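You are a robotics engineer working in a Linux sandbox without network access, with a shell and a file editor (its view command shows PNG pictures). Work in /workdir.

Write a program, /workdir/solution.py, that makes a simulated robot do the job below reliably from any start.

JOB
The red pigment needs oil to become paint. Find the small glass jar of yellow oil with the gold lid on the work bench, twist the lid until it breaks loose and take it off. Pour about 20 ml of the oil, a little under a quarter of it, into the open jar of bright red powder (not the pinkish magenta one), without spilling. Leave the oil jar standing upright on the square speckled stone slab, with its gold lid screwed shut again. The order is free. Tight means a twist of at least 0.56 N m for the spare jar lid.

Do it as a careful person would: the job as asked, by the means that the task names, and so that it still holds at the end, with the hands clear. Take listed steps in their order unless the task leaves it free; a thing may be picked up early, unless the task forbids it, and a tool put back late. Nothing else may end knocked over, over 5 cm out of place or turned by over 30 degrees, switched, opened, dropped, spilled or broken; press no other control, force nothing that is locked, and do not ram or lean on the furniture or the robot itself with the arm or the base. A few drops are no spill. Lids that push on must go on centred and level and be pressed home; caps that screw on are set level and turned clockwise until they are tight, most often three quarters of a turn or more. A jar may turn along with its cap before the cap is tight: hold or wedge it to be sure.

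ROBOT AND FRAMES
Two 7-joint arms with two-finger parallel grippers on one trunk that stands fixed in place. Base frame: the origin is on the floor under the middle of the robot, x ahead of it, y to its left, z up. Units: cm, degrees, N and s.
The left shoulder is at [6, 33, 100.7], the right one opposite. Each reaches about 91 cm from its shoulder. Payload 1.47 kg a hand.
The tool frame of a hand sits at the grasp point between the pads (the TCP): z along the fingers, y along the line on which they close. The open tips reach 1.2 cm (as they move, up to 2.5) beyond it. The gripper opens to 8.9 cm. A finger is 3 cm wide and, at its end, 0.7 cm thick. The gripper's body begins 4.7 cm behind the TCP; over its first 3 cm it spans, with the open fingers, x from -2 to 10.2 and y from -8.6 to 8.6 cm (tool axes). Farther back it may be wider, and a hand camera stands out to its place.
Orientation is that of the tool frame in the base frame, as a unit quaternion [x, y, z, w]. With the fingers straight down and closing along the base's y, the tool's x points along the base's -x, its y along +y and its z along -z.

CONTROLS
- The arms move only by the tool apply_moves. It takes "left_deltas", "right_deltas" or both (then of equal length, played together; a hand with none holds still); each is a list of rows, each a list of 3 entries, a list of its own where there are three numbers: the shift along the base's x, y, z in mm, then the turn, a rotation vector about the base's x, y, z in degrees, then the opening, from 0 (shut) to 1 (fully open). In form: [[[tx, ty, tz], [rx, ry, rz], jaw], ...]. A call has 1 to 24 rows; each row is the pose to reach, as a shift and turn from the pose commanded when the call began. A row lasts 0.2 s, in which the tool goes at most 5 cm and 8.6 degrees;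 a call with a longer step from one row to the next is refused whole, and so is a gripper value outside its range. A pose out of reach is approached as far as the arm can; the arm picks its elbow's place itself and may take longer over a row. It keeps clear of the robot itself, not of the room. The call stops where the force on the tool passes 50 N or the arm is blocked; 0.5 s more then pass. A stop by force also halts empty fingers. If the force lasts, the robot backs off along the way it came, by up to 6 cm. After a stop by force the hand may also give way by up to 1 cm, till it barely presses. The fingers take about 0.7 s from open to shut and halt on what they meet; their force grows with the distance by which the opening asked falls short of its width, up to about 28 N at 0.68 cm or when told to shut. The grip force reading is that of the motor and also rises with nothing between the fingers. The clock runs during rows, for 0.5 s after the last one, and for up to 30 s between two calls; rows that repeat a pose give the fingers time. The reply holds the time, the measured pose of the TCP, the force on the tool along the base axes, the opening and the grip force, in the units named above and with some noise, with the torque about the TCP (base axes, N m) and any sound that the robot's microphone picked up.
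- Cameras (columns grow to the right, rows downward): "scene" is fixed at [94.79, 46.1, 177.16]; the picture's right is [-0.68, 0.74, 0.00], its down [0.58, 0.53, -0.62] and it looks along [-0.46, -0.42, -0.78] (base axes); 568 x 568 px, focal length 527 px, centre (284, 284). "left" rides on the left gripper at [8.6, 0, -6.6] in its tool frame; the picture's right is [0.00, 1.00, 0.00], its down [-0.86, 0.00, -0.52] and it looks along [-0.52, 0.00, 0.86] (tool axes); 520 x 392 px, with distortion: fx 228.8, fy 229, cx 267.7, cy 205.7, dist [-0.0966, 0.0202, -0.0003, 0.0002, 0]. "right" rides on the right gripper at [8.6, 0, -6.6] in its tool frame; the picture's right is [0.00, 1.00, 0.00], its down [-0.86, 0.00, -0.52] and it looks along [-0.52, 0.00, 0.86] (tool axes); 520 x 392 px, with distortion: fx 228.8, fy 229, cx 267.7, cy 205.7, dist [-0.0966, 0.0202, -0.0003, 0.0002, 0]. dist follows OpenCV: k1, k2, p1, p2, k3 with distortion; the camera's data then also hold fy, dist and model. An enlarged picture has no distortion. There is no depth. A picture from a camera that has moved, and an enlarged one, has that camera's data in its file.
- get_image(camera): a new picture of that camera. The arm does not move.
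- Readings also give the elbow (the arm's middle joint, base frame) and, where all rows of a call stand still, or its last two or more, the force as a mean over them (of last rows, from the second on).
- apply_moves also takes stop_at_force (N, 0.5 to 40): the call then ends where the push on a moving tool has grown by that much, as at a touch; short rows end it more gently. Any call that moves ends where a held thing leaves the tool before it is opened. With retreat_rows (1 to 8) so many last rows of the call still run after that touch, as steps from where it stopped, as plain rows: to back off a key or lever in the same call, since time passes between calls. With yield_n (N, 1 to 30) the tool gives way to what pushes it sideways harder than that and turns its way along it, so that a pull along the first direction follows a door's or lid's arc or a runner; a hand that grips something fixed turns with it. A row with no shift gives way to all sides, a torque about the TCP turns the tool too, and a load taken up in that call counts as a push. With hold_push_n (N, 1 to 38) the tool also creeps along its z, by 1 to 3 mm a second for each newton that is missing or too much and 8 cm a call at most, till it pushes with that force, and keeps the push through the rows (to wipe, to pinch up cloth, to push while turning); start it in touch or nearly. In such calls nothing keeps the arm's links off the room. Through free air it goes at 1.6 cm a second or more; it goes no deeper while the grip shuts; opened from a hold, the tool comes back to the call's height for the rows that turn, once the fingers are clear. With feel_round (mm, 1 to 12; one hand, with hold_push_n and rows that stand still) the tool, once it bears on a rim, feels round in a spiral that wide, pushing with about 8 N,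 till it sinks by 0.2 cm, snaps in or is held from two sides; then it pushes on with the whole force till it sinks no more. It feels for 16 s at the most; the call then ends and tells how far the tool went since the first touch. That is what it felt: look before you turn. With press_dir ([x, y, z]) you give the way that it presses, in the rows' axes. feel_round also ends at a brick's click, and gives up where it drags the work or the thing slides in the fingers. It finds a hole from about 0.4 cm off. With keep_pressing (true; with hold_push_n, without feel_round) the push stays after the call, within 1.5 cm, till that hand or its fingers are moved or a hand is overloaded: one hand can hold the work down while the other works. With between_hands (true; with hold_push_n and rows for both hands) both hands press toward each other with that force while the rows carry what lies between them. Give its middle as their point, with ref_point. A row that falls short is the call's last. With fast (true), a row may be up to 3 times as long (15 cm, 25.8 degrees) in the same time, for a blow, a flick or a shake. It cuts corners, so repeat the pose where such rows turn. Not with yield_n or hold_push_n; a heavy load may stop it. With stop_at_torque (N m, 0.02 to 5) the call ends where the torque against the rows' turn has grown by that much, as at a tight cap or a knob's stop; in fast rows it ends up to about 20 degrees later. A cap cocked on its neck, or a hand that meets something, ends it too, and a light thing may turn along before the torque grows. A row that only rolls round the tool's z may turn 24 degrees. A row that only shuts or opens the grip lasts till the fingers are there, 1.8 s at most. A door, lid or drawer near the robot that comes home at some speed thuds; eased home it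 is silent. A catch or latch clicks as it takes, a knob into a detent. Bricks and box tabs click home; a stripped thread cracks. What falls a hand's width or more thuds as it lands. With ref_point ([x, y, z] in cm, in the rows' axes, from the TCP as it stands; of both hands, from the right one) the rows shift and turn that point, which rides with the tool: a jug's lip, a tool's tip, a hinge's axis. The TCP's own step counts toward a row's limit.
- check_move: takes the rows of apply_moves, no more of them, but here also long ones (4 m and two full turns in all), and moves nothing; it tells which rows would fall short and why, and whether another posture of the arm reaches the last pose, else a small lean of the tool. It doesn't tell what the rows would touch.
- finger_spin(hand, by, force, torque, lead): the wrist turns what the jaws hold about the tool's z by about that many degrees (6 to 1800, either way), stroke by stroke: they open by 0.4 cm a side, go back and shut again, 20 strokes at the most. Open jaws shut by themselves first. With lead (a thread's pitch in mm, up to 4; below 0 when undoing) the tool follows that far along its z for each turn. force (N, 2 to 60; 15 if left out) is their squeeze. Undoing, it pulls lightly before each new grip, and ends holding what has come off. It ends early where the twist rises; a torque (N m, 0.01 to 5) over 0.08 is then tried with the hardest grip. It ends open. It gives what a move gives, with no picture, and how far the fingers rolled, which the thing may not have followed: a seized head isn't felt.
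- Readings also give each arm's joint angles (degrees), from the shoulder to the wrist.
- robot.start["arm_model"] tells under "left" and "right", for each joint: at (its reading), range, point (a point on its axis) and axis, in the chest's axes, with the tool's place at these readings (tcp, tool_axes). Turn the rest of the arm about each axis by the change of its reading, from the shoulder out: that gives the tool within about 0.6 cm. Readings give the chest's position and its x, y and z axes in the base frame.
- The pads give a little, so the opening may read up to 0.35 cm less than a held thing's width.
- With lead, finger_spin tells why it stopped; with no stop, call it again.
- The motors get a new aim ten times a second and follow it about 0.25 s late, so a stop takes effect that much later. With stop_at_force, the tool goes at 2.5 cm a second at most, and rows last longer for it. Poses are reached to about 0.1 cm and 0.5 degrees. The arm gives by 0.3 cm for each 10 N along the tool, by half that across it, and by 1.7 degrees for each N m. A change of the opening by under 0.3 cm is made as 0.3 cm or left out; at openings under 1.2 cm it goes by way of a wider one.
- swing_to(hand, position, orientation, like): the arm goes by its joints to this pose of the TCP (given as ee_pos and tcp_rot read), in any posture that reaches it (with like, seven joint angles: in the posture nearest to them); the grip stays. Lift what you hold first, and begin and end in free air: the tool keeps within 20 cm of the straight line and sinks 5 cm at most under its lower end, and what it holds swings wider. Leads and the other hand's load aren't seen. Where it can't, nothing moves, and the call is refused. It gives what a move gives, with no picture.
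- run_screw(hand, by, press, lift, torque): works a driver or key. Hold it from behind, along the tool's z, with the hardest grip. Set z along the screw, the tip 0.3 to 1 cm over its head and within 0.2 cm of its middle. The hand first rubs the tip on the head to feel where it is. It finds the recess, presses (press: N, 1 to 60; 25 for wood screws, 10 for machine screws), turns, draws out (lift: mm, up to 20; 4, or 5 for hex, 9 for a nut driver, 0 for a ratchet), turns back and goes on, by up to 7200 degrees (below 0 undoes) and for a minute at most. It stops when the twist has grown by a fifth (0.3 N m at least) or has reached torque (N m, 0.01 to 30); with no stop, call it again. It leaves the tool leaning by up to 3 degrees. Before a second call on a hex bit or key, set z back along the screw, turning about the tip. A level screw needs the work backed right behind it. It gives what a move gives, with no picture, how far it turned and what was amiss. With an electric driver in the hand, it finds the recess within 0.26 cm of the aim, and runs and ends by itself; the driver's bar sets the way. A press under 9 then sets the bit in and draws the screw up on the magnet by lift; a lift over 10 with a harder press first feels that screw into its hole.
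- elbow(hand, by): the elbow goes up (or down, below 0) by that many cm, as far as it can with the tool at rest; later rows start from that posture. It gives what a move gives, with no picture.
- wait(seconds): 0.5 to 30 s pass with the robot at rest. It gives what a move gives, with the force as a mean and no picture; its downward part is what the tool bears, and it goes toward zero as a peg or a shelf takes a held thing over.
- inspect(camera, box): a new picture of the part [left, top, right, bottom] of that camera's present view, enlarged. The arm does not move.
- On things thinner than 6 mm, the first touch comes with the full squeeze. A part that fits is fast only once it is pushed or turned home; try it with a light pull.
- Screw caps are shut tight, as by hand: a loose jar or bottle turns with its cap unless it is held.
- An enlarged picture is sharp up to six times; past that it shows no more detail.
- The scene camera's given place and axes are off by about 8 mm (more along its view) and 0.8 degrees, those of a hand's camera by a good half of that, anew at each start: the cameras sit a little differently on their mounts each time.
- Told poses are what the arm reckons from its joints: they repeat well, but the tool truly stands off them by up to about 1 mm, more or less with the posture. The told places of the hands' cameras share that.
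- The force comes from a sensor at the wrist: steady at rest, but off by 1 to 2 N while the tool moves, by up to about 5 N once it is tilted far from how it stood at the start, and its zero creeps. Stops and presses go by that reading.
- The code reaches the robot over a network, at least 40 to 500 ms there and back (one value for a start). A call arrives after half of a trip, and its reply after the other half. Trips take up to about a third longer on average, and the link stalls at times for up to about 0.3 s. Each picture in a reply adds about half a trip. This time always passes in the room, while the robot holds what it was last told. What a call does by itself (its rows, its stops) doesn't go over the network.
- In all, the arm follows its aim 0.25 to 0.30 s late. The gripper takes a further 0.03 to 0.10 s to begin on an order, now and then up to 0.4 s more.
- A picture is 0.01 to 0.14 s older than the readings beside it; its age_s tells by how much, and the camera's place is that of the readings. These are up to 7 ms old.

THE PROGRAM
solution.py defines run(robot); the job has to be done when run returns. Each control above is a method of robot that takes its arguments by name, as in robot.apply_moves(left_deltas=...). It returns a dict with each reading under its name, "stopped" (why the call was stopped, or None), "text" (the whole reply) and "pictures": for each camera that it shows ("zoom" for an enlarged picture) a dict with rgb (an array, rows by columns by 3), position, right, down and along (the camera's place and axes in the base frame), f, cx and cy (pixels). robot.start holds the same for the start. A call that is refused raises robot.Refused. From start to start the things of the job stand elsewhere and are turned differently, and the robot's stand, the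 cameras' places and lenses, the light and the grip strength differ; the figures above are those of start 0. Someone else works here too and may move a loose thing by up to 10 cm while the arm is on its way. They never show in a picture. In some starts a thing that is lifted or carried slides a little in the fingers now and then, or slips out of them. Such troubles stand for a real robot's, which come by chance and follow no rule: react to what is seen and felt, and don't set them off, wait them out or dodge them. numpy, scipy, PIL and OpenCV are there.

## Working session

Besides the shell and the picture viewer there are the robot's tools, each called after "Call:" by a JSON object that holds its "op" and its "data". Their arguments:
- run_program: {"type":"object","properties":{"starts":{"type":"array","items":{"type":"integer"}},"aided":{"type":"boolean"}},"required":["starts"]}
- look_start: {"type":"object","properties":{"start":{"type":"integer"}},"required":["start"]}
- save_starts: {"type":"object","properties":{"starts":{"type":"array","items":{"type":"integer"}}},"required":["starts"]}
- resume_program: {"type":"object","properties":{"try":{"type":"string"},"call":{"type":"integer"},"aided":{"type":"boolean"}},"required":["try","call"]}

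Start 0 reads:
time_s: 0.0
left_ee_pos: [38.76, 6.02, 120.84]
left_tcp_rot: [-0.001, 1.0, 0.0, 0.0]
left_force: [0.0, 0.0, 0.0]
left_wrist_torque: [0.0, 0.0, 0.0]
left_grip_width: 8.89
left_grasp_force: 0.1
left_joint angles: [32.3, -4.0, 6.7, 81.0, 0.5, 103.0, -140.9]
left_elbow: [8.29, 30.81, 130.3]
right_ee_pos: [30.34, -24.76, 124.41]
right_tcp_rot: [0.0, 1.0, 0.0, 0.0]
right_force: [0.0, 0.0, 0.0]
right_wrist_torque: [0.0, 0.0, 0.0]
right_grip_width: 8.89
right_grasp_force: 0.0
right_joint angles: [76.7, -39.0, -26.6, 96.4, -18.6, 118.2, -133.6]
right_elbow: [4.89, -47.91, 126.4]
chest position: [-0.01, -0.0, 100.7]
chest axes: [[1.0, 0.0, 0.0], [0.0, 1.0, 0.0], [0.0, 0.0, 1.0]]
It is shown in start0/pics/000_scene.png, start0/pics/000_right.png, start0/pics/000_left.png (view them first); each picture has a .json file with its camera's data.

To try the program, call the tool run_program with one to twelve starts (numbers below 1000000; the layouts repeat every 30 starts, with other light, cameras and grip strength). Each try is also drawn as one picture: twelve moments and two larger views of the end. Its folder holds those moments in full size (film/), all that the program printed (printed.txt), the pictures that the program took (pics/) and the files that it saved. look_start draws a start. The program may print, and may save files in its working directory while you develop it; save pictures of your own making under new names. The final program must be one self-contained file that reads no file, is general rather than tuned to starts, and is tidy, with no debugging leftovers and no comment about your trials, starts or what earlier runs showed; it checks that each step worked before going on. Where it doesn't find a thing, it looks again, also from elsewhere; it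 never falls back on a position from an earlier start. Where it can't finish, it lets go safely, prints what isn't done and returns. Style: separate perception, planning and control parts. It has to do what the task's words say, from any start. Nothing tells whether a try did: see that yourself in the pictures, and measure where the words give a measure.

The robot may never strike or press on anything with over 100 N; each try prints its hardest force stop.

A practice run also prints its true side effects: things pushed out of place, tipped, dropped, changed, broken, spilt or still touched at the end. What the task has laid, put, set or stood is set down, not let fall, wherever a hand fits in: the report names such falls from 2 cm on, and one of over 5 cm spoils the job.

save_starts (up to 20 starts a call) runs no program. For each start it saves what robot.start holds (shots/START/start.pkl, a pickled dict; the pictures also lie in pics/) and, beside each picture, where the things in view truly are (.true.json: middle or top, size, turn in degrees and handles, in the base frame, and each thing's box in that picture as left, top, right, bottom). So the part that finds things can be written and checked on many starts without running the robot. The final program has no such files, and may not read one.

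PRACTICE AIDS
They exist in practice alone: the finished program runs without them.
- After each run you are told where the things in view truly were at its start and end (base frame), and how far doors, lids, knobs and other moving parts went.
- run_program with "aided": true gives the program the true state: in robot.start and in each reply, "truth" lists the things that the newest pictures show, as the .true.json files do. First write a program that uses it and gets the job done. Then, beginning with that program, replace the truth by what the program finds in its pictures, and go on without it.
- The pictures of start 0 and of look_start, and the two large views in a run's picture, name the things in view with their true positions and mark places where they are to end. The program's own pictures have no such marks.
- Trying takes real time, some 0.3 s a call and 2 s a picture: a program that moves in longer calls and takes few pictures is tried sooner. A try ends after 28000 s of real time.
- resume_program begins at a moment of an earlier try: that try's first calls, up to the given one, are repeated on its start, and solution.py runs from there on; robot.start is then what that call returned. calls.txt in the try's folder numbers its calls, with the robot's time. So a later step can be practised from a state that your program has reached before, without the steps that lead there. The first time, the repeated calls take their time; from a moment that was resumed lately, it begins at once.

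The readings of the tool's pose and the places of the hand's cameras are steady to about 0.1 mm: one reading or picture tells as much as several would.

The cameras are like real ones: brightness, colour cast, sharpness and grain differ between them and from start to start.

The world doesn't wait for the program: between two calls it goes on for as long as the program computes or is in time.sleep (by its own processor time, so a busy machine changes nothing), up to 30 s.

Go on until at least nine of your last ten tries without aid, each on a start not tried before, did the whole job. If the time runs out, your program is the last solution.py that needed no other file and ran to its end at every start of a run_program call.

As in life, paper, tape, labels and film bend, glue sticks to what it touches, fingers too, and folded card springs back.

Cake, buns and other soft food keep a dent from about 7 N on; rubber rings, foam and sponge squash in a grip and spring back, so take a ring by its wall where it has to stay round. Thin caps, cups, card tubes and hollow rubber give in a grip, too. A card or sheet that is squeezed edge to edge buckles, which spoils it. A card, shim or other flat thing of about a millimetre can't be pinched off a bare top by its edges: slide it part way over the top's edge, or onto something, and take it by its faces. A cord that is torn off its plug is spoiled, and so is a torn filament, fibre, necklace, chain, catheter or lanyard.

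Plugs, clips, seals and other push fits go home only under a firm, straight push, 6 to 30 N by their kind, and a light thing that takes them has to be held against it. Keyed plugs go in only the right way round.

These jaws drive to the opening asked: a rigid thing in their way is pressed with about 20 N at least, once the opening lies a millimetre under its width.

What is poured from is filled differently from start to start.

```bash
cd /workdir; ls -laR . | head -50; cat start0/pics/*.json; nproc; free -g; python3 -c "import numpy, scipy, cv2, PIL, sys; print(sys.version, numpy.__version__, scipy.__version__, cv2.__version__, PIL.__version__)"
```

```text
.:
total 16
drwxr-xr-x  4 agent agent 4096 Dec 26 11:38 .
drwxr-xr-x 22 root  root  4096 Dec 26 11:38 ..
drwxr-xr-x  2 agent agent 4096 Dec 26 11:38 pics
drwxr-xr-x  3 agent agent 4096 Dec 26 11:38 start0

./pics:
total 8
drwxr-xr-x 2 agent agent 4096 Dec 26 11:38 .
drwxr-xr-x 4 agent agent 4096 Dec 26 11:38 ..

./start0:
total 12
drwxr-xr-x 3 agent agent 4096 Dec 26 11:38 .
drwxr-xr-x 4 agent agent 4096 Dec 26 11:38 ..
drwxr-xr-x 2 agent agent 4096 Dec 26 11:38 pics

./start0/pics:
total 1120
drwxr-xr-x 2 agent agent   4096 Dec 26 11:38 .
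drwxr-xr-x 3 agent agent   4096 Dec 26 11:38 ..
-rw-r--r-- 1 agent agent    271 Jan  1  1970 000_left.json
-rw-r--r-- 1 agent agent 270371 Jan  1  1970 000_left.png
-rw-r--r-- 1 agent agent    275 Jan  1  1970 000_right.json
-rw-r--r-- 1 agent agent 287696 Jan  1  1970 000_right.png
-rw-r--r-- 1 agent agent    193 Jan  1  1970 000_scene.json
-rw-r--r-- 1 agent agent 560290 Jan  1  1970 000_scene.png
{"position": [30.11, 5.97, 127.41], "right": [-0.0028, 1.0, -0.0006], "down": [0.8565, 0.0026, 0.5161], "along": [0.5161, 0.001, -0.8565], "f": 228.8, "cx": 267.7, "cy": 205.7, "fy": 229.0, "dist": [-0.0966, 0.0202, -0.0003, 0.0002, 0], "model": "radial", "age_s": 0.025}{"position": [21.66, -24.74, 130.89], "right": [-0.0009, 1.0, -0.0012], "down": [0.8561, 0.0015, 0.5168], "along": [0.5168, -0.0005, -0.8561], "f": 228.8, "cx": 267.7, "cy": 205.7, "fy": 229.0, "dist": [-0.0966, 0.0202, -0.0003, 0.0002, 0], "model": "radial", "age_s": 0.033}{"position": [94.79, 46.1, 177.16], "right": [-0.6751, 0.7378, 0.0], "down": [0.577, 0.528, -0.6231], "along": [-0.4597, -0.4207, -0.7821], "f": 526.9, "cx": 284.0, "cy": 284.0, "age_s": 0.102}2
               total        used        free      shared  buff/cache   available
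Mem:               3           0           3           0           0           3
Swap:              0           0           0
3.13.15 (main, Aug  5 2026, 12:25:43) [GCC 15.3.0] 2.3.5 1.16.1 4.12.0 12.3.0
```

View /workdir/start0/pics/000_scene.png

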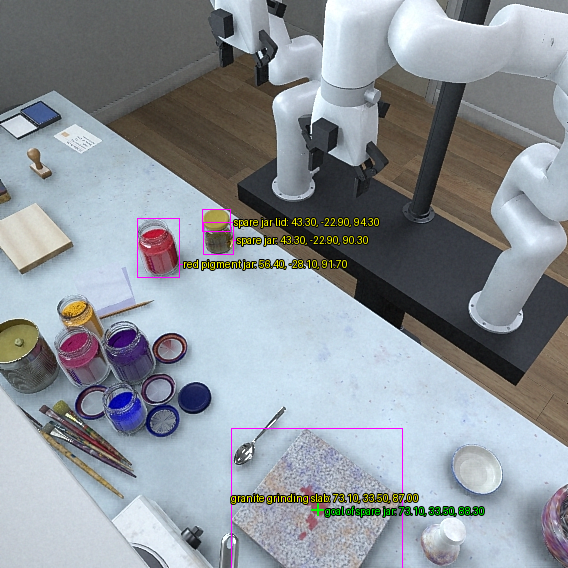

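View /workdir/start0/pics/000_right.png

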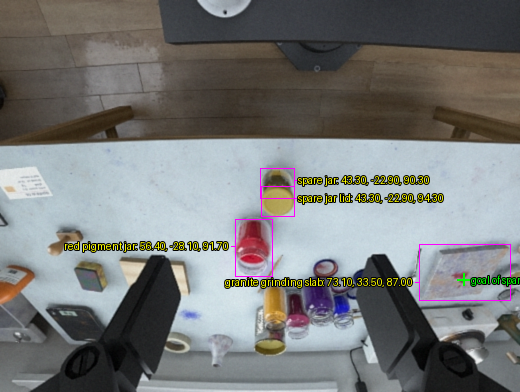

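View /workdir/start0/pics/000_left.png

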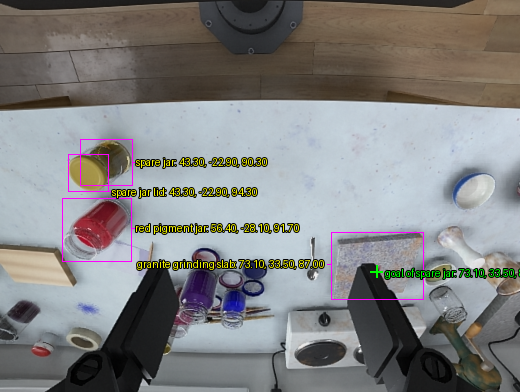

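Call:
{"op": "save_starts", "data": {"starts": [0,1,2,3,4,5,6,7,8,9,10,11,12,13,14,15,16,17,18,19]}}

```text
shots/0: start.pkl, pics/000_scene.true.json, pics/000_right.true.json, pics/000_left.true.json
shots/1: start.pkl, pics/000_scene.true.json, pics/000_right.true.json, pics/000_left.true.json
shots/2: start.pkl, pics/000_scene.true.json, pics/000_right.true.json, pics/000_left.true.json
shots/3: start.pkl, pics/000_scene.true.json, pics/000_right.true.json, pics/000_left.true.json
shots/4: start.pkl, pics/000_scene.true.json, pics/000_right.true.json, pics/000_left.true.json
shots/5: start.pkl, pics/000_scene.true.json, pics/000_right.true.json, pics/000_left.true.json
shots/6: start.pkl, pics/000_scene.true.json, pics/000_right.true.json, pics/000_left.true.json
shots/7: start.pkl, pics/000_scene.true.json, pics/000_right.true.json, pics/000_left.true.json
shots/8: start.pkl, pics/000_scene.true.json, pics/000_right.true.json, pics/000_left.true.json
shots/9: start.pkl, pics/000_scene.true.json, pics/000_right.true.json, pics/000_left.true.json
shots/10: start.pkl, pics/000_scene.true.json, pics/000_right.true.json, pics/000_left.true.json
shots/11: start.pkl, pics/000_scene.true.json, pics/000_right.true.json, pics/000_left.true.json
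shots/12: start.pkl, pics/000_scene.true.json, pics/000_right.true.json, pics/000_left.true.json
shots/13: start.pkl, pics/000_scene.true.json, pics/000_right.true.json, pics/000_left.true.json
shots/14: start.pkl, pics/000_scene.true.json, pics/000_right.true.json, pics/000_left.true.json
shots/15: start.pkl, pics/000_scene.true.json, pics/000_right.true.json, pics/000_left.true.json
shots/16: start.pkl, pics/000_scene.true.json, pics/000_right.true.json, pics/000_left.true.json
shots/17: start.pkl, pics/000_scene.true.json, pics/000_right.true.json, pics/000_left.true.json
shots/18: start.pkl, pics/000_scene.true.json, pics/000_right.true.json, pics/000_left.true.json
shots/19: start.pkl, pics/000_scene.true.json, pics/000_right.true.json, pics/000_left.true.json
```

Call:
{"op": "save_starts", "data": {"starts": [20,21,22,23,24,25,26,27,28,29]}}

```text
shots/20: start.pkl, pics/000_scene.true.json, pics/000_right.true.json, pics/000_left.true.json
shots/21: start.pkl, pics/000_scene.true.json, pics/000_right.true.json, pics/000_left.true.json
shots/22: start.pkl, pics/000_scene.true.json, pics/000_right.true.json, pics/000_left.true.json
shots/23: start.pkl, pics/000_scene.true.json, pics/000_right.true.json, pics/000_left.true.json
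shots/24: start.pkl, pics/000_scene.true.json, pics/000_right.true.json, pics/000_left.true.json
shots/25: start.pkl, pics/000_scene.true.json, pics/000_right.true.json, pics/000_left.true.json
shots/26: start.pkl, pics/000_scene.true.json, pics/000_right.true.json, pics/000_left.true.json
shots/27: start.pkl, pics/000_scene.true.json, pics/000_right.true.json, pics/000_left.true.json
shots/28: start.pkl, pics/000_scene.true.json, pics/000_right.true.json, pics/000_left.true.json
shots/29: start.pkl, pics/000_scene.true.json, pics/000_right.true.json, pics/000_left.true.json
```

```bash
cd /workdir; ls shots/0 shots/0/pics; cat shots/0/pics/000_scene.true.json; echo; python3 -c "
import pickle, pprint
d=pickle.load(open('shots/0/start.pkl','rb'))
for k,v in d.items():
    if k=='pictures':
        for c,p in v.items(): print(c,{a:(b if a!='rgb' else b.shape) for a,b in p.items()})
    else: print(k, ':'); pprint.pprint(v,width=200)
"
```

```text
shots/0:
pics
start.pkl

shots/0/pics:
000_left.json
000_left.png
000_left.true.json
000_right.json
000_right.png
000_right.true.json
000_scene.json
000_scene.png
000_scene.true.json
{"time_s": 0.0, "things": [{"name": "spare jar", "centre": [43.3, -22.9, 90.3], "size": [6.7, 6.7, 8.6], "yaw": 86.0, "tilt": 0, "foot_top_z": [86.0, 94.6], "box": [203, 222, 233, 254]}, {"name": "red pigment jar", "centre": [56.4, -28.1, 91.7], "size": [8.3, 8.3, 11.5], "yaw": -155.0, "tilt": 0, "foot_top_z": [86.0, 97.5], "box": [137, 218, 179, 277]}, {"name": "granite grinding slab", "centre": [73.1, 33.5, 87.0], "size": [20.0, 20.0, 2.0], "yaw": -175.0, "tilt": 0, "foot_top_z": [86.0, 88.0], "box": [231, 428, 402, 568]}, {"name": "spare jar lid", "centre": [43.3, -22.9, 94.3], "size": [6.2, 6.1, 1.0], "yaw": 86.0, "tilt": 0, "foot_top_z": [93.8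, 94.8], "box": [202, 209, 230, 231]}]}
stopped :
None
text :
('time_s: 0.0\n'
 'left_ee_pos: [38.76, 6.02, 120.84]\n'
 'left_tcp_rot: [-0.001, 1.0, 0.0, 0.0]\n'
 'left_force: [0.0, 0.0, 0.0]\n'
 'left_wrist_torque: [0.0, 0.0, 0.0]\n'
 'left_grip_width: 8.89\n'
 'left_grasp_force: 0.1\n'
 'left_joint angles: [32.3, -4.0, 6.7, 81.0, 0.5, 103.0, -140.9]\n'
 'left_elbow: [8.29, 30.81, 130.3]\n'
 'right_ee_pos: [30.34, -24.76, 124.41]\n'
 'right_tcp_rot: [0.0, 1.0, 0.0, 0.0]\n'
 'right_force: [0.0, 0.0, 0.0]\n'
 'right_wrist_torque: [0.0, 0.0, 0.0]\n'
 'right_grip_width: 8.89\n'
 'right_grasp_force: 0.0\n'
 'right_joint angles: [76.7, -39.0, -26.6, 96.4, -18.6, 118.2, -133.6]\n'
 'right_elbow: [4.89, -47.91, 126.4]\n'
 'chest position: [-0.01, -0.0, 100.7]\n'
 'chest axes: [[1.0, 0.0, 0.0], [0.0, 1.0, 0.0], [0.0, 0.0, 1.0]]')
time_s :
0.0
left_ee_pos :
[38.76, 6.02, 120.84]
left_tcp_rot :
[-0.001, 1.0, 0.0, 0.0]
left_force :
[0.0, 0.0, 0.0]
left_wrist_torque :
[0.0, 0.0, 0.0]
left_grip_width :
8.89
left_grasp_force :
0.1
left_joint angles :
[32.3, -4.0, 6.7, 81.0, 0.5, 103.0, -140.9]
left_elbow :
[8.29, 30.81, 130.3]
right_ee_pos :
[30.34, -24.76, 124.41]
right_tcp_rot :
[0.0, 1.0, 0.0, 0.0]
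right_force :
[0.0, 0.0, 0.0]
right_wrist_torque :
[0.0, 0.0, 0.0]
right_grip_width :
8.89
right_grasp_force :
0.0
right_joint angles :
[76.7, -39.0, -26.6, 96.4, -18.6, 118.2, -133.6]
right_elbow :
[4.89, -47.91, 126.4]
chest position :
[-0.01, -0.0, 100.7]
chest axes :
[[1.0, 0.0, 0.0], [0.0, 1.0, 0.0], [0.0, 0.0, 1.0]]
scene {'position': array([ 94.79,  46.1 , 177.16]), 'right': array([-0.6751,  0.7378,  0.    ]), 'down': array([ 0.577 ,  0.528 , -0.6231]), 'along': array([-0.4597, -0.4207, -0.7821]), 'f': 526.9, 'cx': 284.0, 'cy': 284.0, 'age_s': 0.102, 'rgb': (568, 568, 3)}
right {'position': array([ 21.66, -24.74, 130.89]), 'right': array([-9.0e-04,  1.0e+00, -1.2e-03]), 'down': array([0.8561, 0.0015, 0.5168]), 'along': array([ 5.168e-01, -5.000e-04, -8.561e-01]), 'f': 228.8, 'cx': 267.7, 'cy': 205.7, 'fy': 229.0, 'dist': array([-0.0966,  0.0202, -0.0003,  0.0002,  0.    ]), 'model': 'radial', 'age_s': 0.033, 'rgb': (392, 520, 3)}
left {'position': array([ 30.11,   5.97, 127.41]), 'right': array([-2.8e-03,  1.0e+00, -6.0e-04]), 'down': array([0.8565, 0.0026, 0.5161]), 'along': array([ 0.5161,  0.001 , -0.8565]), 'f': 228.8, 'cx': 267.7, 'cy': 205.7, 'fy': 229.0, 'dist': array([-0.0966,  0.0202, -0.0003,  0.0002,  0.    ]), 'model': 'radial', 'age_s': 0.025, 'rgb': (392, 520, 3)}
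arm_model :
{'left': {'at': [32.31, -4.01, 6.66, 81.03, 0.46, 102.99, -140.87],
          'axis': [[0.0, 0.0, -1.0], [0.5345, 0.8452, 0.0], [0.0591, -0.0374, -0.9976], [0.6286, 0.7777, 0.0081], [-0.7568, 0.6141, -0.2241], [0.63, 0.7766, 0.0004], [0.0003, -0.0007, 1.0]],
          'point': [[6.0, 33.0, 0.0], [6.0, 33.0, 0.0], [4.27, 34.09, 29.23], [8.34, 30.8, 29.59], [32.87, 10.81, 44.82], [32.87, 10.81, 44.82], [38.77, 6.03, 35.11]],
          'range': [[-175.0, 175.0], [-116.0, 118.0], [-175.0, 175.0], [-3.0, 181.0], [-175.0, 175.0], [-95.0, 178.0], [-175.0, 175.0]],
          'slides': [False, False, False, False, False, False, False],
          'tcp': [38.76, 6.04, 20.13],
          'tool_axes': [[-1.0, -0.0013, 0.0003], [-0.0013, 1.0, 0.0007], [-0.0003, 0.0007, -1.0]]},
 'right': {'at': [76.72, -38.96, -26.56, 96.39, -18.61, 118.19, -133.56],
           'axis': [[0.0, 0.0, 1.0], [-0.9732, 0.2298, 0.0], [-0.1445, -0.612, 0.7775], [-0.7907, 0.5439, 0.2812], [0.6074, 0.6387, 0.4724], [-0.7246, 0.6892, -0.0001], [0.0002, 0.0, -1.0]],
           'point': [[6.0, -33.0, 0.0], [6.0, -33.0, 0.0], [1.77, -50.93, 22.78], [4.89, -47.92, 25.73], [25.09, -30.26, 48.39], [25.09, -30.26, 48.39], [30.33, -24.75, 38.69]],
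           'range': [[-175.0, 175.0], [-116.0, 118.0], [-175.0, 175.0], [-3.0, 181.0], [-175.0, 175.0], [-95.0, 178.0], [-175.0, 175.0]],
           'slides': [False, False, False, False, False, False, False],
           'tcp': [30.33, -24.75, 23.71],
           'tool_axes': [[-1.0, 0.0002, -0.0002], [0.0002, 1.0, 0.0], [0.0002, 0.0, -1.0]]}}
```

```bash
cd /workdir; mkdir -p dev; cat > dev/lst.py <<'E'
import pickle, json, glob, numpy as np
for s in range(30):
    d=pickle.load(open(f'shots/{s}/start.pkl','rb'))
    T={}
    for c in ['scene','left','right']:
        for t in json.load(open(f'shots/{s}/pics/000_{c}.true.json'))['things']:
            T.setdefault(t['name'],t).setdefault('seen',[]).append(c[0])
    print(s, 'L',d['left_ee_pos'],'R',d['right_ee_pos'],'chest',d['chest position'], 'cam',d['pictures']['scene']['position'],d['pictures']['scene']['f'])
    for n,t in T.items(): print('     ',n,t['centre'],t['size'],t['yaw'],t['foot_top_z'],''.join(t['seen']))
E
python3 dev/lst.py
cat > dev/mont.py <<'E'
import sys, cv2, numpy as np
def mont(files, cols, out, w=None):
    ims=[cv2.imread(f) for f in files]
    h0,w0=ims[0].shape[:2]
    if w: h0=int(h0*w/w0); w0=w
    ims=[cv2.resize(i,(w0,h0),interpolation=cv2.INTER_AREA) for i in ims]
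    for i,f in zip(ims,files): cv2.putText(i,f[-28:],(3,14),0,0.45,(0,255,255),1)
    while len(ims)%cols: ims.append(np.zeros_like(ims[0]))
    cv2.imwrite(out,np.vstack([np.hstack(ims[i:i+cols]) for i in range(0,len(ims),cols)]))
if __name__=='__main__':
    mont(sys.argv[4:],int(sys.argv[2]),sys.argv[1],int(sys.argv[3]))
E
python3 dev/mont.py dev/m0.png 3 568 shots/{0,1,2,3,4,5}/pics/000_scene.png
python3 dev/mont.py dev/m1.png 4 450 shots/{6,7,8,9,10,11,12,13,14,15,16,17}/pics/000_scene.png
python3 dev/mont.py dev/m2.png 4 450 shots/{18,19,20,21,22,23,24,25,26,27,28,29}/pics/000_scene.png
```

```text
0 L [38.76, 6.02, 120.84] R [30.34, -24.76, 124.41] chest [-0.01, -0.0, 100.7] cam [ 94.79  46.1  177.16] 526.9
      spare jar [43.3, -22.9, 90.3] [6.7, 6.7, 8.6] 86.0 [86.0, 94.6] slr
      red pigment jar [56.4, -28.1, 91.7] [8.3, 8.3, 11.5] -155.0 [86.0, 97.5] slr
      granite grinding slab [73.1, 33.5, 87.0] [20.0, 20.0, 2.0] -175.0 [86.0, 88.0] slr
      spare jar lid [43.3, -22.9, 94.3] [6.2, 6.1, 1.0] 86.0 [93.8, 94.8] slr
1 L [37.89, 9.93, 123.32] R [35.42, -16.67, 124.23] chest [0.0, -0.01, 100.68] cam [100.09 -48.65 152.97] 532.5
      spare jar [55.2, -9.1, 90.3] [6.7, 6.7, 8.6] 23.0 [86.0, 94.6] slr
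      red pigment jar [46.6, -25.0, 91.7] [8.3, 8.3, 11.5] -180.0 [86.0, 97.5] slr
      granite grinding slab [62.0, 34.6, 87.0] [20.0, 20.0, 2.0] -5.0 [86.0, 88.0] slr
      spare jar lid [55.2, -9.1, 94.3] [6.2, 6.1, 1.0] 23.0 [93.8, 94.8] slr
2 L [29.84, 11.73, 128.28] R [35.01, -17.51, 124.13] chest [-0.01, -0.0, 100.73] cam [ 69.44  85.34 155.46] 547.5
      spare jar [46.6, -9.0, 90.3] [6.7, 6.7, 8.6] -36.0 [86.0, 94.6] slr
      red pigment jar [73.2, -18.3, 91.7] [8.3, 8.3, 11.5] -90.0 [86.0, 97.5] slr
      granite grinding slab [68.7, 34.3, 87.0] [20.0, 20.0, 2.0] -173.0 [86.0, 88.0] slr
      spare jar lid [46.6, -9.0, 94.3] [6.2, 6.1, 1.0] -36.0 [93.8, 94.8] slr
3 L [45.84, 6.44, 118.6] R [32.35, -33.12, 127.56] chest [-0.0, 0.01, 100.71] cam [110.67 -94.91 190.73] 779.2
      spare jar [57.4, -35.3, 90.3] [6.7, 6.7, 8.6] 57.0 [86.0, 94.6] slr
      red pigment jar [84.8, -40.5, 91.7] [8.3, 8.3, 11.5] 111.0 [86.0, 97.5] slr
      granite grinding slab [71.5, 28.5, 87.0] [20.0, 20.0, 2.0] -87.0 [86.0, 88.0] slr
      spare jar lid [57.4, -35.3, 94.3] [6.2, 6.1, 1.0] 57.0 [93.8, 94.8] slr
      pigment spoon [70.0, 12.5, 86.7] [14.0, 2.9, 1.4] 5.0 [86.0, 87.4] slr
      navy jar lid [73.4, -1.9, 86.5] [6.4, 6.3, 1.0] -90.0 [86.0, 87.0] slr
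4 L [31.37, 6.61, 125.3] R [32.9, -21.3, 121.68] chest [-0.01, -0.0, 100.7] cam [ 71.15 -60.9  156.61] 586.6
      spare jar [43.0, -23.0, 90.3] [6.7, 6.7, 8.6] -12.0 [86.0, 94.6] slr
      red pigment jar [63.2, -23.3, 91.7] [8.3, 8.3, 11.5] -90.0 [86.0, 97.5] slr
      granite grinding slab [63.2, 28.2, 87.0] [20.0, 20.0, 2.0] 174.0 [86.0, 88.0] slr
      spare jar lid [43.0, -23.0, 94.3] [6.2, 6.1, 1.0] -12.0 [93.8, 94.8] slr
5 L [35.98, 15.5, 122.31] R [33.74, -19.78, 123.04] chest [0.01, 0.01, 100.7] cam [ 80.58  61.19 170.2 ] 555.2
      spare jar [51.5, -8.1, 90.3] [6.7, 6.7, 8.6] 126.0 [86.0, 94.6] slr
      red pigment jar [73.2, -23.3, 91.7] [8.3, 8.3, 11.5] -90.0 [86.0, 97.5] slr
      granite grinding slab [51.6, 27.7, 87.0] [20.0, 20.0, 2.0] -178.0 [86.0, 88.0] slr
      spare jar lid [51.5, -8.1, 94.3] [6.2, 6.1, 1.0] 126.0 [93.8, 94.8] slr
6 L [31.75, 4.62, 118.45] R [33.09, -20.91, 127.93] chest [0.01, -0.01, 100.71] cam [ 79.78  52.21 177.09] 538.0
      spare jar [45.7, -20.9, 90.3] [6.7, 6.7, 8.6] 4.0 [86.0, 94.6] slr
      red pigment jar [68.2, -18.3, 91.7] [8.3, 8.3, 11.5] -90.0 [86.0, 97.5] slr
      granite grinding slab [51.4, 31.8, 87.0] [20.0, 20.0, 2.0] -174.0 [86.0, 88.0] slr
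      spare jar lid [45.7, -20.9, 94.3] [6.2, 6.1, 1.0] 4.0 [93.8, 94.8] slr
7 L [31.07, 7.94, 123.86] R [33.26, -20.67, 123.86] chest [-0.01, -0.01, 100.7] cam [ 60.49 -68.29 164.55] 604.3
      spare jar [34.7, -10.2, 90.3] [6.7, 6.7, 8.6] 8.0 [86.0, 94.6] slr
      red pigment jar [68.2, -28.3, 91.7] [8.3, 8.3, 11.5] -90.0 [86.0, 97.5] slr
      granite grinding slab [65.4, 24.9, 87.0] [20.0, 20.0, 2.0] -84.0 [86.0, 88.0] slr
      spare jar lid [34.7, -10.2, 94.3] [6.2, 6.1, 1.0] 8.0 [93.8, 94.8] slr
8 L [30.14, 10.9, 126.36] R [32.87, -21.32, 122.22] chest [-0.0, -0.01, 100.71] cam [ 98.52 -96.58 171.8 ] 780.3
      spare jar [53.3, -9.4, 90.3] [6.7, 6.7, 8.6] -14.0 [86.0, 94.6] slr
      red pigment jar [57.4, -34.1, 91.7] [8.3, 8.3, 11.5] -96.0 [86.0, 97.5] slr
      granite grinding slab [67.1, 27.4, 87.0] [20.0, 20.0, 2.0] -88.0 [86.0, 88.0] slr
      spare jar lid [53.3, -9.4, 94.3] [6.2, 6.1, 1.0] -14.0 [93.8, 94.8] slr
9 L [32.05, 0.15, 118.61] R [26.51, -28.86, 128.82] chest [0.01, -0.0, 100.71] cam [ 93.81 -58.27 152.62] 517.1
      spare jar [32.6, -28.0, 90.3] [6.7, 6.7, 8.6] -20.0 [86.0, 94.6] slr
      red pigment jar [46.0, -19.7, 91.7] [8.3, 8.3, 11.5] 167.0 [86.0, 97.5] slr
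      granite grinding slab [70.2, 24.2, 87.0] [20.0, 20.0, 2.0] 78.0 [86.0, 88.0] slr
      spare jar lid [32.6, -28.0, 94.3] [6.2, 6.1, 1.0] -20.0 [93.8, 94.8] slr
10 L [27.98, 15.59, 128.27] R [28.5, -14.6, 130.36] chest [-0.02, -0.0, 100.71] cam [ 63.25 -57.6  181.93] 530.5
      spare jar [45.0, 5.3, 90.3] [6.7, 6.7, 8.6] 4.0 [86.0, 94.6] slr
      red pigment jar [52.2, -38.9, 91.7] [8.3, 8.3, 11.5] 159.0 [86.0, 97.5] slr
      granite grinding slab [69.3, 27.7, 87.0] [20.0, 20.0, 2.0] 85.0 [86.0, 88.0] slr
      spare jar lid [45.0, 5.3, 94.3] [6.2, 6.1, 1.0] 4.0 [93.8, 94.8] slr
11 L [37.36, 11.79, 122.23] R [32.78, -21.47, 121.0] chest [0.02, 0.01, 100.72] cam [ 89.3   25.5  179.05] 563.5
      spare jar [32.6, -7.6, 90.3] [6.7, 6.7, 8.6] -18.0 [86.0, 94.6] slr
      red pigment jar [47.4, -32.3, 91.7] [8.3, 8.3, 11.5] -106.0 [86.0, 97.5] slr
      granite grinding slab [66.5, 23.5, 87.0] [20.0, 20.0, 2.0] -87.0 [86.0, 88.0] slr
      spare jar lid [32.6, -7.6, 94.3] [6.2, 6.1, 1.0] -18.0 [93.8, 94.8] slr
12 L [31.66, 4.69, 118.6] R [33.15, -20.95, 122.54] chest [0.0, -0.01, 100.7] cam [ 93.19 -72.14 153.81] 518.2
      spare jar [52.6, -14.3, 90.3] [6.7, 6.7, 8.6] -157.0 [86.0, 94.6] slr
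      red pigment jar [50.1, -34.3, 91.7] [8.3, 8.3, 11.5] -128.0 [86.0, 97.5] slr
      granite grinding slab [78.3, 22.0, 87.0] [20.0, 20.0, 2.0] 85.0 [86.0, 88.0] slr
      spare jar lid [52.6, -14.3, 94.3] [6.2, 6.1, 1.0] -157.0 [93.8, 94.8] slr
13 L [53.07, 5.9, 118.46] R [27.3, -28.02, 130.78] chest [0.0, 0.0, 100.71] cam [103.75  36.44 172.56] 544.4
      spare jar [55.4, -38.4, 90.3] [6.7, 6.7, 8.6] 132.0 [86.0, 94.6] slr
      red pigment jar [73.2, -23.3, 91.7] [8.3, 8.3, 11.5] -90.0 [86.0, 97.5] slr
      granite grinding slab [70.0, 26.2, 87.0] [20.0, 20.0, 2.0] -91.0 [86.0, 88.0] slr
      pigment spoon [70.0, 12.5, 86.7] [14.0, 2.9, 1.4] 5.0 [86.0, 87.4] slr
      navy jar lid [73.4, -1.9, 86.5] [6.4, 6.3, 1.0] -90.0 [86.0, 87.0] slr
      red-stained jar lid [69.7, -13.7, 86.5] [7.0, 6.9, 1.0] 90.0 [86.0, 87.0] slr
      violet-stained jar lid [77.1, -8.2, 86.5] [6.9, 6.8, 1.0] 90.0 [86.0, 87.0] slr
      violet pigment jar [77.0, -15.8, 91.7] [8.3, 8.3, 11.5] -90.0 [86.0, 97.5] slr
      blue-stained jar lid [80.5, -2.6, 86.5] [6.2, 6.1, 1.0] 90.0 [86.0, 87.0] slr
14 L [31.43, 6.37, 122.9] R [31.79, -22.8, 122.32] chest [-0.0, 0.01, 100.7] cam [ 96.83  82.   189.05] 780.3
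      spare jar [48.0, -28.0, 90.3] [6.7, 6.7, 8.6] 130.0 [86.0, 94.6] slr
      red pigment jar [73.2, -23.3, 91.7] [8.3, 8.3, 11.5] -90.0 [86.0, 97.5] slr
      granite grinding slab [65.9, 28.1, 87.0] [20.0, 20.0, 2.0] -1.0 [86.0, 88.0] slr
      spare jar lid [48.0, -28.0, 94.3] [6.2, 6.1, 1.0] 130.0 [93.8, 94.8] slr
15 L [38.08, 9.18, 118.55] R [27.77, -16.01, 130.4] chest [0.0, -0.0, 100.7] cam [ 77.3  -54.68 169.79] 515.2
      spare jar [38.0, -19.7, 90.3] [6.7, 6.7, 8.6] 63.0 [86.0, 94.6] slr
      red pigment jar [73.2, -23.3, 91.7] [8.3, 8.3, 11.5] -90.0 [86.0, 97.5] slr
      granite grinding slab [71.5, 28.5, 87.0] [20.0, 20.0, 2.0] -87.0 [86.0, 88.0] slr
      spare jar lid [38.0, -19.7, 94.3] [6.2, 6.1, 1.0] 63.0 [93.8, 94.8] slr
16 L [34.92, 17.76, 124.14] R [36.76, -13.18, 122.75] chest [0.0, -0.01, 100.71] cam [104.44  -8.52 172.86] 580.3
      spare jar [41.0, -6.9, 90.3] [6.7, 6.7, 8.6] 57.0 [86.0, 94.6] slr
      red pigment jar [68.2, -18.3, 91.7] [8.3, 8.3, 11.5] -90.0 [86.0, 97.5] slr
      granite grinding slab [66.5, 33.5, 87.0] [20.0, 20.0, 2.0] -87.0 [86.0, 88.0] slr
      spare jar lid [41.0, -6.9, 94.3] [6.2, 6.1, 1.0] 57.0 [93.8, 94.8] slr
17 L [31.76, 4.18, 131.48] R [39.23, -42.19, 123.35] chest [0.01, 0.01, 100.7] cam [109.7  -34.78 169.39] 456.9
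      spare jar [39.2, -31.9, 90.3] [6.7, 6.7, 8.6] 14.0 [86.0, 94.6] slr
      red pigment jar [73.2, -23.3, 91.7] [8.3, 8.3, 11.5] -90.0 [86.0, 97.5] slr
      granite grinding slab [71.5, 28.5, 87.0] [20.0, 20.0, 2.0] -87.0 [86.0, 88.0] slr
      spare jar lid [39.2, -31.9, 94.3] [6.2, 6.1, 1.0] 14.0 [93.8, 94.8] slr
18 L [30.56, 9.51, 126.64] R [34.24, -18.97, 124.98] chest [0.0, -0.0, 100.7] cam [ 86.4  -40.57 175.84] 549.1
      spare jar [44.8, -2.6, 90.3] [6.7, 6.7, 8.6] -22.0 [86.0, 94.6] slr
      red pigment jar [68.2, -28.3, 91.7] [8.3, 8.3, 11.5] -90.0 [86.0, 97.5] slr
      granite grinding slab [66.5, 23.5, 87.0] [20.0, 20.0, 2.0] -87.0 [86.0, 88.0] slr
      spare jar lid [44.8, -2.6, 94.3] [6.2, 6.1, 1.0] -22.0 [93.8, 94.8] slr
19 L [31.6, 5.48, 125.23] R [33.96, -19.45, 122.19] chest [-0.0, 0.01, 100.71] cam [ 91.07  38.23 179.67] 556.1
      spare jar [49.6, -16.1, 90.3] [6.7, 6.7, 8.6] -42.0 [86.0, 94.6] slr
      red pigment jar [73.2, -23.3, 91.7] [8.3, 8.3, 11.5] -90.0 [86.0, 97.5] slr
      granite grinding slab [63.4, 26.5, 87.0] [20.0, 20.0, 2.0] -2.0 [86.0, 88.0] slr
      spare jar lid [49.6, -16.1, 94.3] [6.2, 6.1, 1.0] -42.0 [93.8, 94.8] slr
20 L [31.99, -1.16, 118.51] R [31.69, -33.71, 125.23] chest [-0.01, 0.01, 100.7] cam [ 75.51  56.82 168.95] 566.2
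      spare jar [37.5, -26.3, 90.3] [6.7, 6.7, 8.6] 153.0 [86.0, 94.6] slr
      red pigment jar [68.2, -28.3, 91.7] [8.3, 8.3, 11.5] -90.0 [86.0, 97.5] slr
      granite grinding slab [60.1, 21.6, 87.0] [20.0, 20.0, 2.0] -178.0 [86.0, 88.0] slr
      spare jar lid [37.5, -26.3, 94.3] [6.2, 6.1, 1.0] 153.0 [93.8, 94.8] slr
21 L [46.22, 2.01, 124.1] R [28.7, -26.56, 124.58] chest [-0.02, -0.01, 100.71] cam [101.7   43.42 175.02] 552.5
      spare jar [51.4, -31.2, 90.3] [6.7, 6.7, 8.6] -34.0 [86.0, 94.6] slr
      red pigment jar [73.2, -18.3, 91.7] [8.3, 8.3, 11.5] -90.0 [86.0, 97.5] slr
      granite grinding slab [69.0, 33.7, 87.0] [20.0, 20.0, 2.0] -173.0 [86.0, 88.0] slr
      spare jar lid [51.4, -31.2, 94.3] [6.2, 6.1, 1.0] -34.0 [93.8, 94.8] slr
22 L [39.32, 24.38, 121.64] R [30.45, -10.09, 126.64] chest [-0.0, -0.0, 100.7] cam [ 88.3  -53.96 155.84] 581.0
      spare jar [48.3, 6.5, 90.3] [6.7, 6.7, 8.6] -129.0 [86.0, 94.6] slr
      red pigment jar [57.1, -25.2, 91.7] [8.3, 8.3, 11.5] 172.0 [86.0, 97.5] slr
      granite grinding slab [61.5, 26.8, 87.0] [20.0, 20.0, 2.0] -96.0 [86.0, 88.0] slr
      spare jar lid [48.3, 6.5, 94.3] [6.2, 6.1, 1.0] -129.0 [93.8, 94.8] slr
      weighing dish [50.0, 44.0, 87.5] [8.5, 8.3, 3.0] -90.0 [86.0, 89.0] slr
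23 L [38.05, 9.46, 123.46] R [29.25, -13.12, 128.99] chest [-0.0, -0.01, 100.71] cam [ 95.9   97.37 173.9 ] 738.4
      spare jar [43.5, -9.6, 90.3] [6.7, 6.7, 8.6] -117.0 [86.0, 94.6] slr
      red pigment jar [46.9, -25.9, 91.7] [8.3, 8.3, 11.5] 64.0 [86.0, 97.5] slr
      granite grinding slab [69.7, 29.6, 87.0] [20.0, 20.0, 2.0] 93.0 [86.0, 88.0] slr
      spare jar lid [43.5, -9.6, 94.3] [6.2, 6.1, 1.0] -117.0 [93.8, 94.8] slr
24 L [30.6, 9.45, 129.39] R [30.71, -24.21, 128.13] chest [0.0, -0.01, 100.7] cam [ 59.81  55.75 174.3 ] 496.0
      spare jar [53.7, -16.0, 90.3] [6.7, 6.7, 8.6] -26.0 [86.0, 94.6] slr
      red pigment jar [68.2, -28.3, 91.7] [8.3, 8.3, 11.5] -90.0 [86.0, 97.5] slr
      granite grinding slab [71.8, 24.4, 87.0] [20.0, 20.0, 2.0] 85.0 [86.0, 88.0] slr
      spare jar lid [53.7, -16.0, 94.3] [6.2, 6.1, 1.0] -26.0 [93.8, 94.8] slr
25 L [37.27, 12.16, 122.52] R [36.33, -14.65, 124.21] chest [-0.0, 0.0, 100.71] cam [110.28 -24.81 170.85] 565.8
      spare jar [53.3, 1.2, 90.3] [6.7, 6.7, 8.6] -10.0 [86.0, 94.6] slr
      red pigment jar [73.2, -28.3, 91.7] [8.3, 8.3, 11.5] -90.0 [86.0, 97.5] slr
      granite grinding slab [74.2, 23.6, 87.0] [20.0, 20.0, 2.0] 97.0 [86.0, 88.0] slr
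      spare jar lid [53.3, 1.2, 94.3] [6.2, 6.1, 1.0] -10.0 [93.8, 94.8] slr
26 L [35.82, 15.85, 121.94] R [35.87, -15.71, 125.22] chest [0.01, -0.0, 100.7] cam [ 94.33 -46.08 166.39] 593.4
      spare jar [47.4, 1.1, 90.3] [6.7, 6.7, 8.6] -68.0 [86.0, 94.6] slr
      red pigment jar [73.2, -23.3, 91.7] [8.3, 8.3, 11.5] -90.0 [86.0, 97.5] slr
      granite grinding slab [59.9, 26.9, 87.0] [20.0, 20.0, 2.0] 83.0 [86.0, 88.0] slr
      spare jar lid [47.4, 1.1, 94.3] [6.2, 6.1, 1.0] -69.0 [93.8, 94.8] slr
27 L [31.14, 7.51, 124.69] R [26.38, -18.22, 130.37] chest [-0.01, -0.03, 100.71] cam [ 77.86 -71.18 156.44] 641.7
      spare jar [45.3, -17.1, 90.3] [6.7, 6.7, 8.6] -53.0 [86.0, 94.6] slr
      red pigment jar [51.6, -37.2, 91.7] [8.3, 8.3, 11.5] 80.0 [86.0, 97.5] slr
      granite grinding slab [59.3, 26.0, 87.0] [20.0, 20.0, 2.0] 91.0 [86.0, 88.0] slr
      spare jar lid [45.3, -17.1, 94.3] [6.2, 6.1, 1.0] -53.0 [93.8, 94.8] slr
28 L [32.84, 21.25, 126.4] R [30.14, -10.82, 127.64] chest [0.0, -0.0, 100.71] cam [ 88.15  63.43 173.59] 574.9
      spare jar [64.6, 3.7, 90.3] [6.7, 6.7, 8.6] -20.0 [86.0, 94.6] slr
      red pigment jar [54.4, -6.5, 91.7] [8.3, 8.3, 11.5] 82.0 [86.0, 97.5] slr
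      granite grinding slab [70.1, 34.5, 87.0] [20.0, 20.0, 2.0] -86.0 [86.0, 88.0] slr
29 L [29.43, 12.48, 127.8] R [34.11, -19.27, 120.88] chest [0.01, -0.01, 100.68] cam [  91.8  -124.13  203.15] 780.3
      spare jar [39.2, -2.5, 90.3] [6.7, 6.7, 8.6] -46.0 [86.0, 94.6] slr
      red pigment jar [53.2, -27.1, 91.7] [8.3, 8.3, 11.5] 132.0 [86.0, 97.5] slr
      granite grinding slab [74.0, 28.8, 87.0] [20.0, 20.0, 2.0] 93.0 [86.0, 88.0] slr
      spare jar lid [39.2, -2.5, 94.3] [6.2, 6.1, 1.0] -46.0 [93.8, 94.8] slr
```

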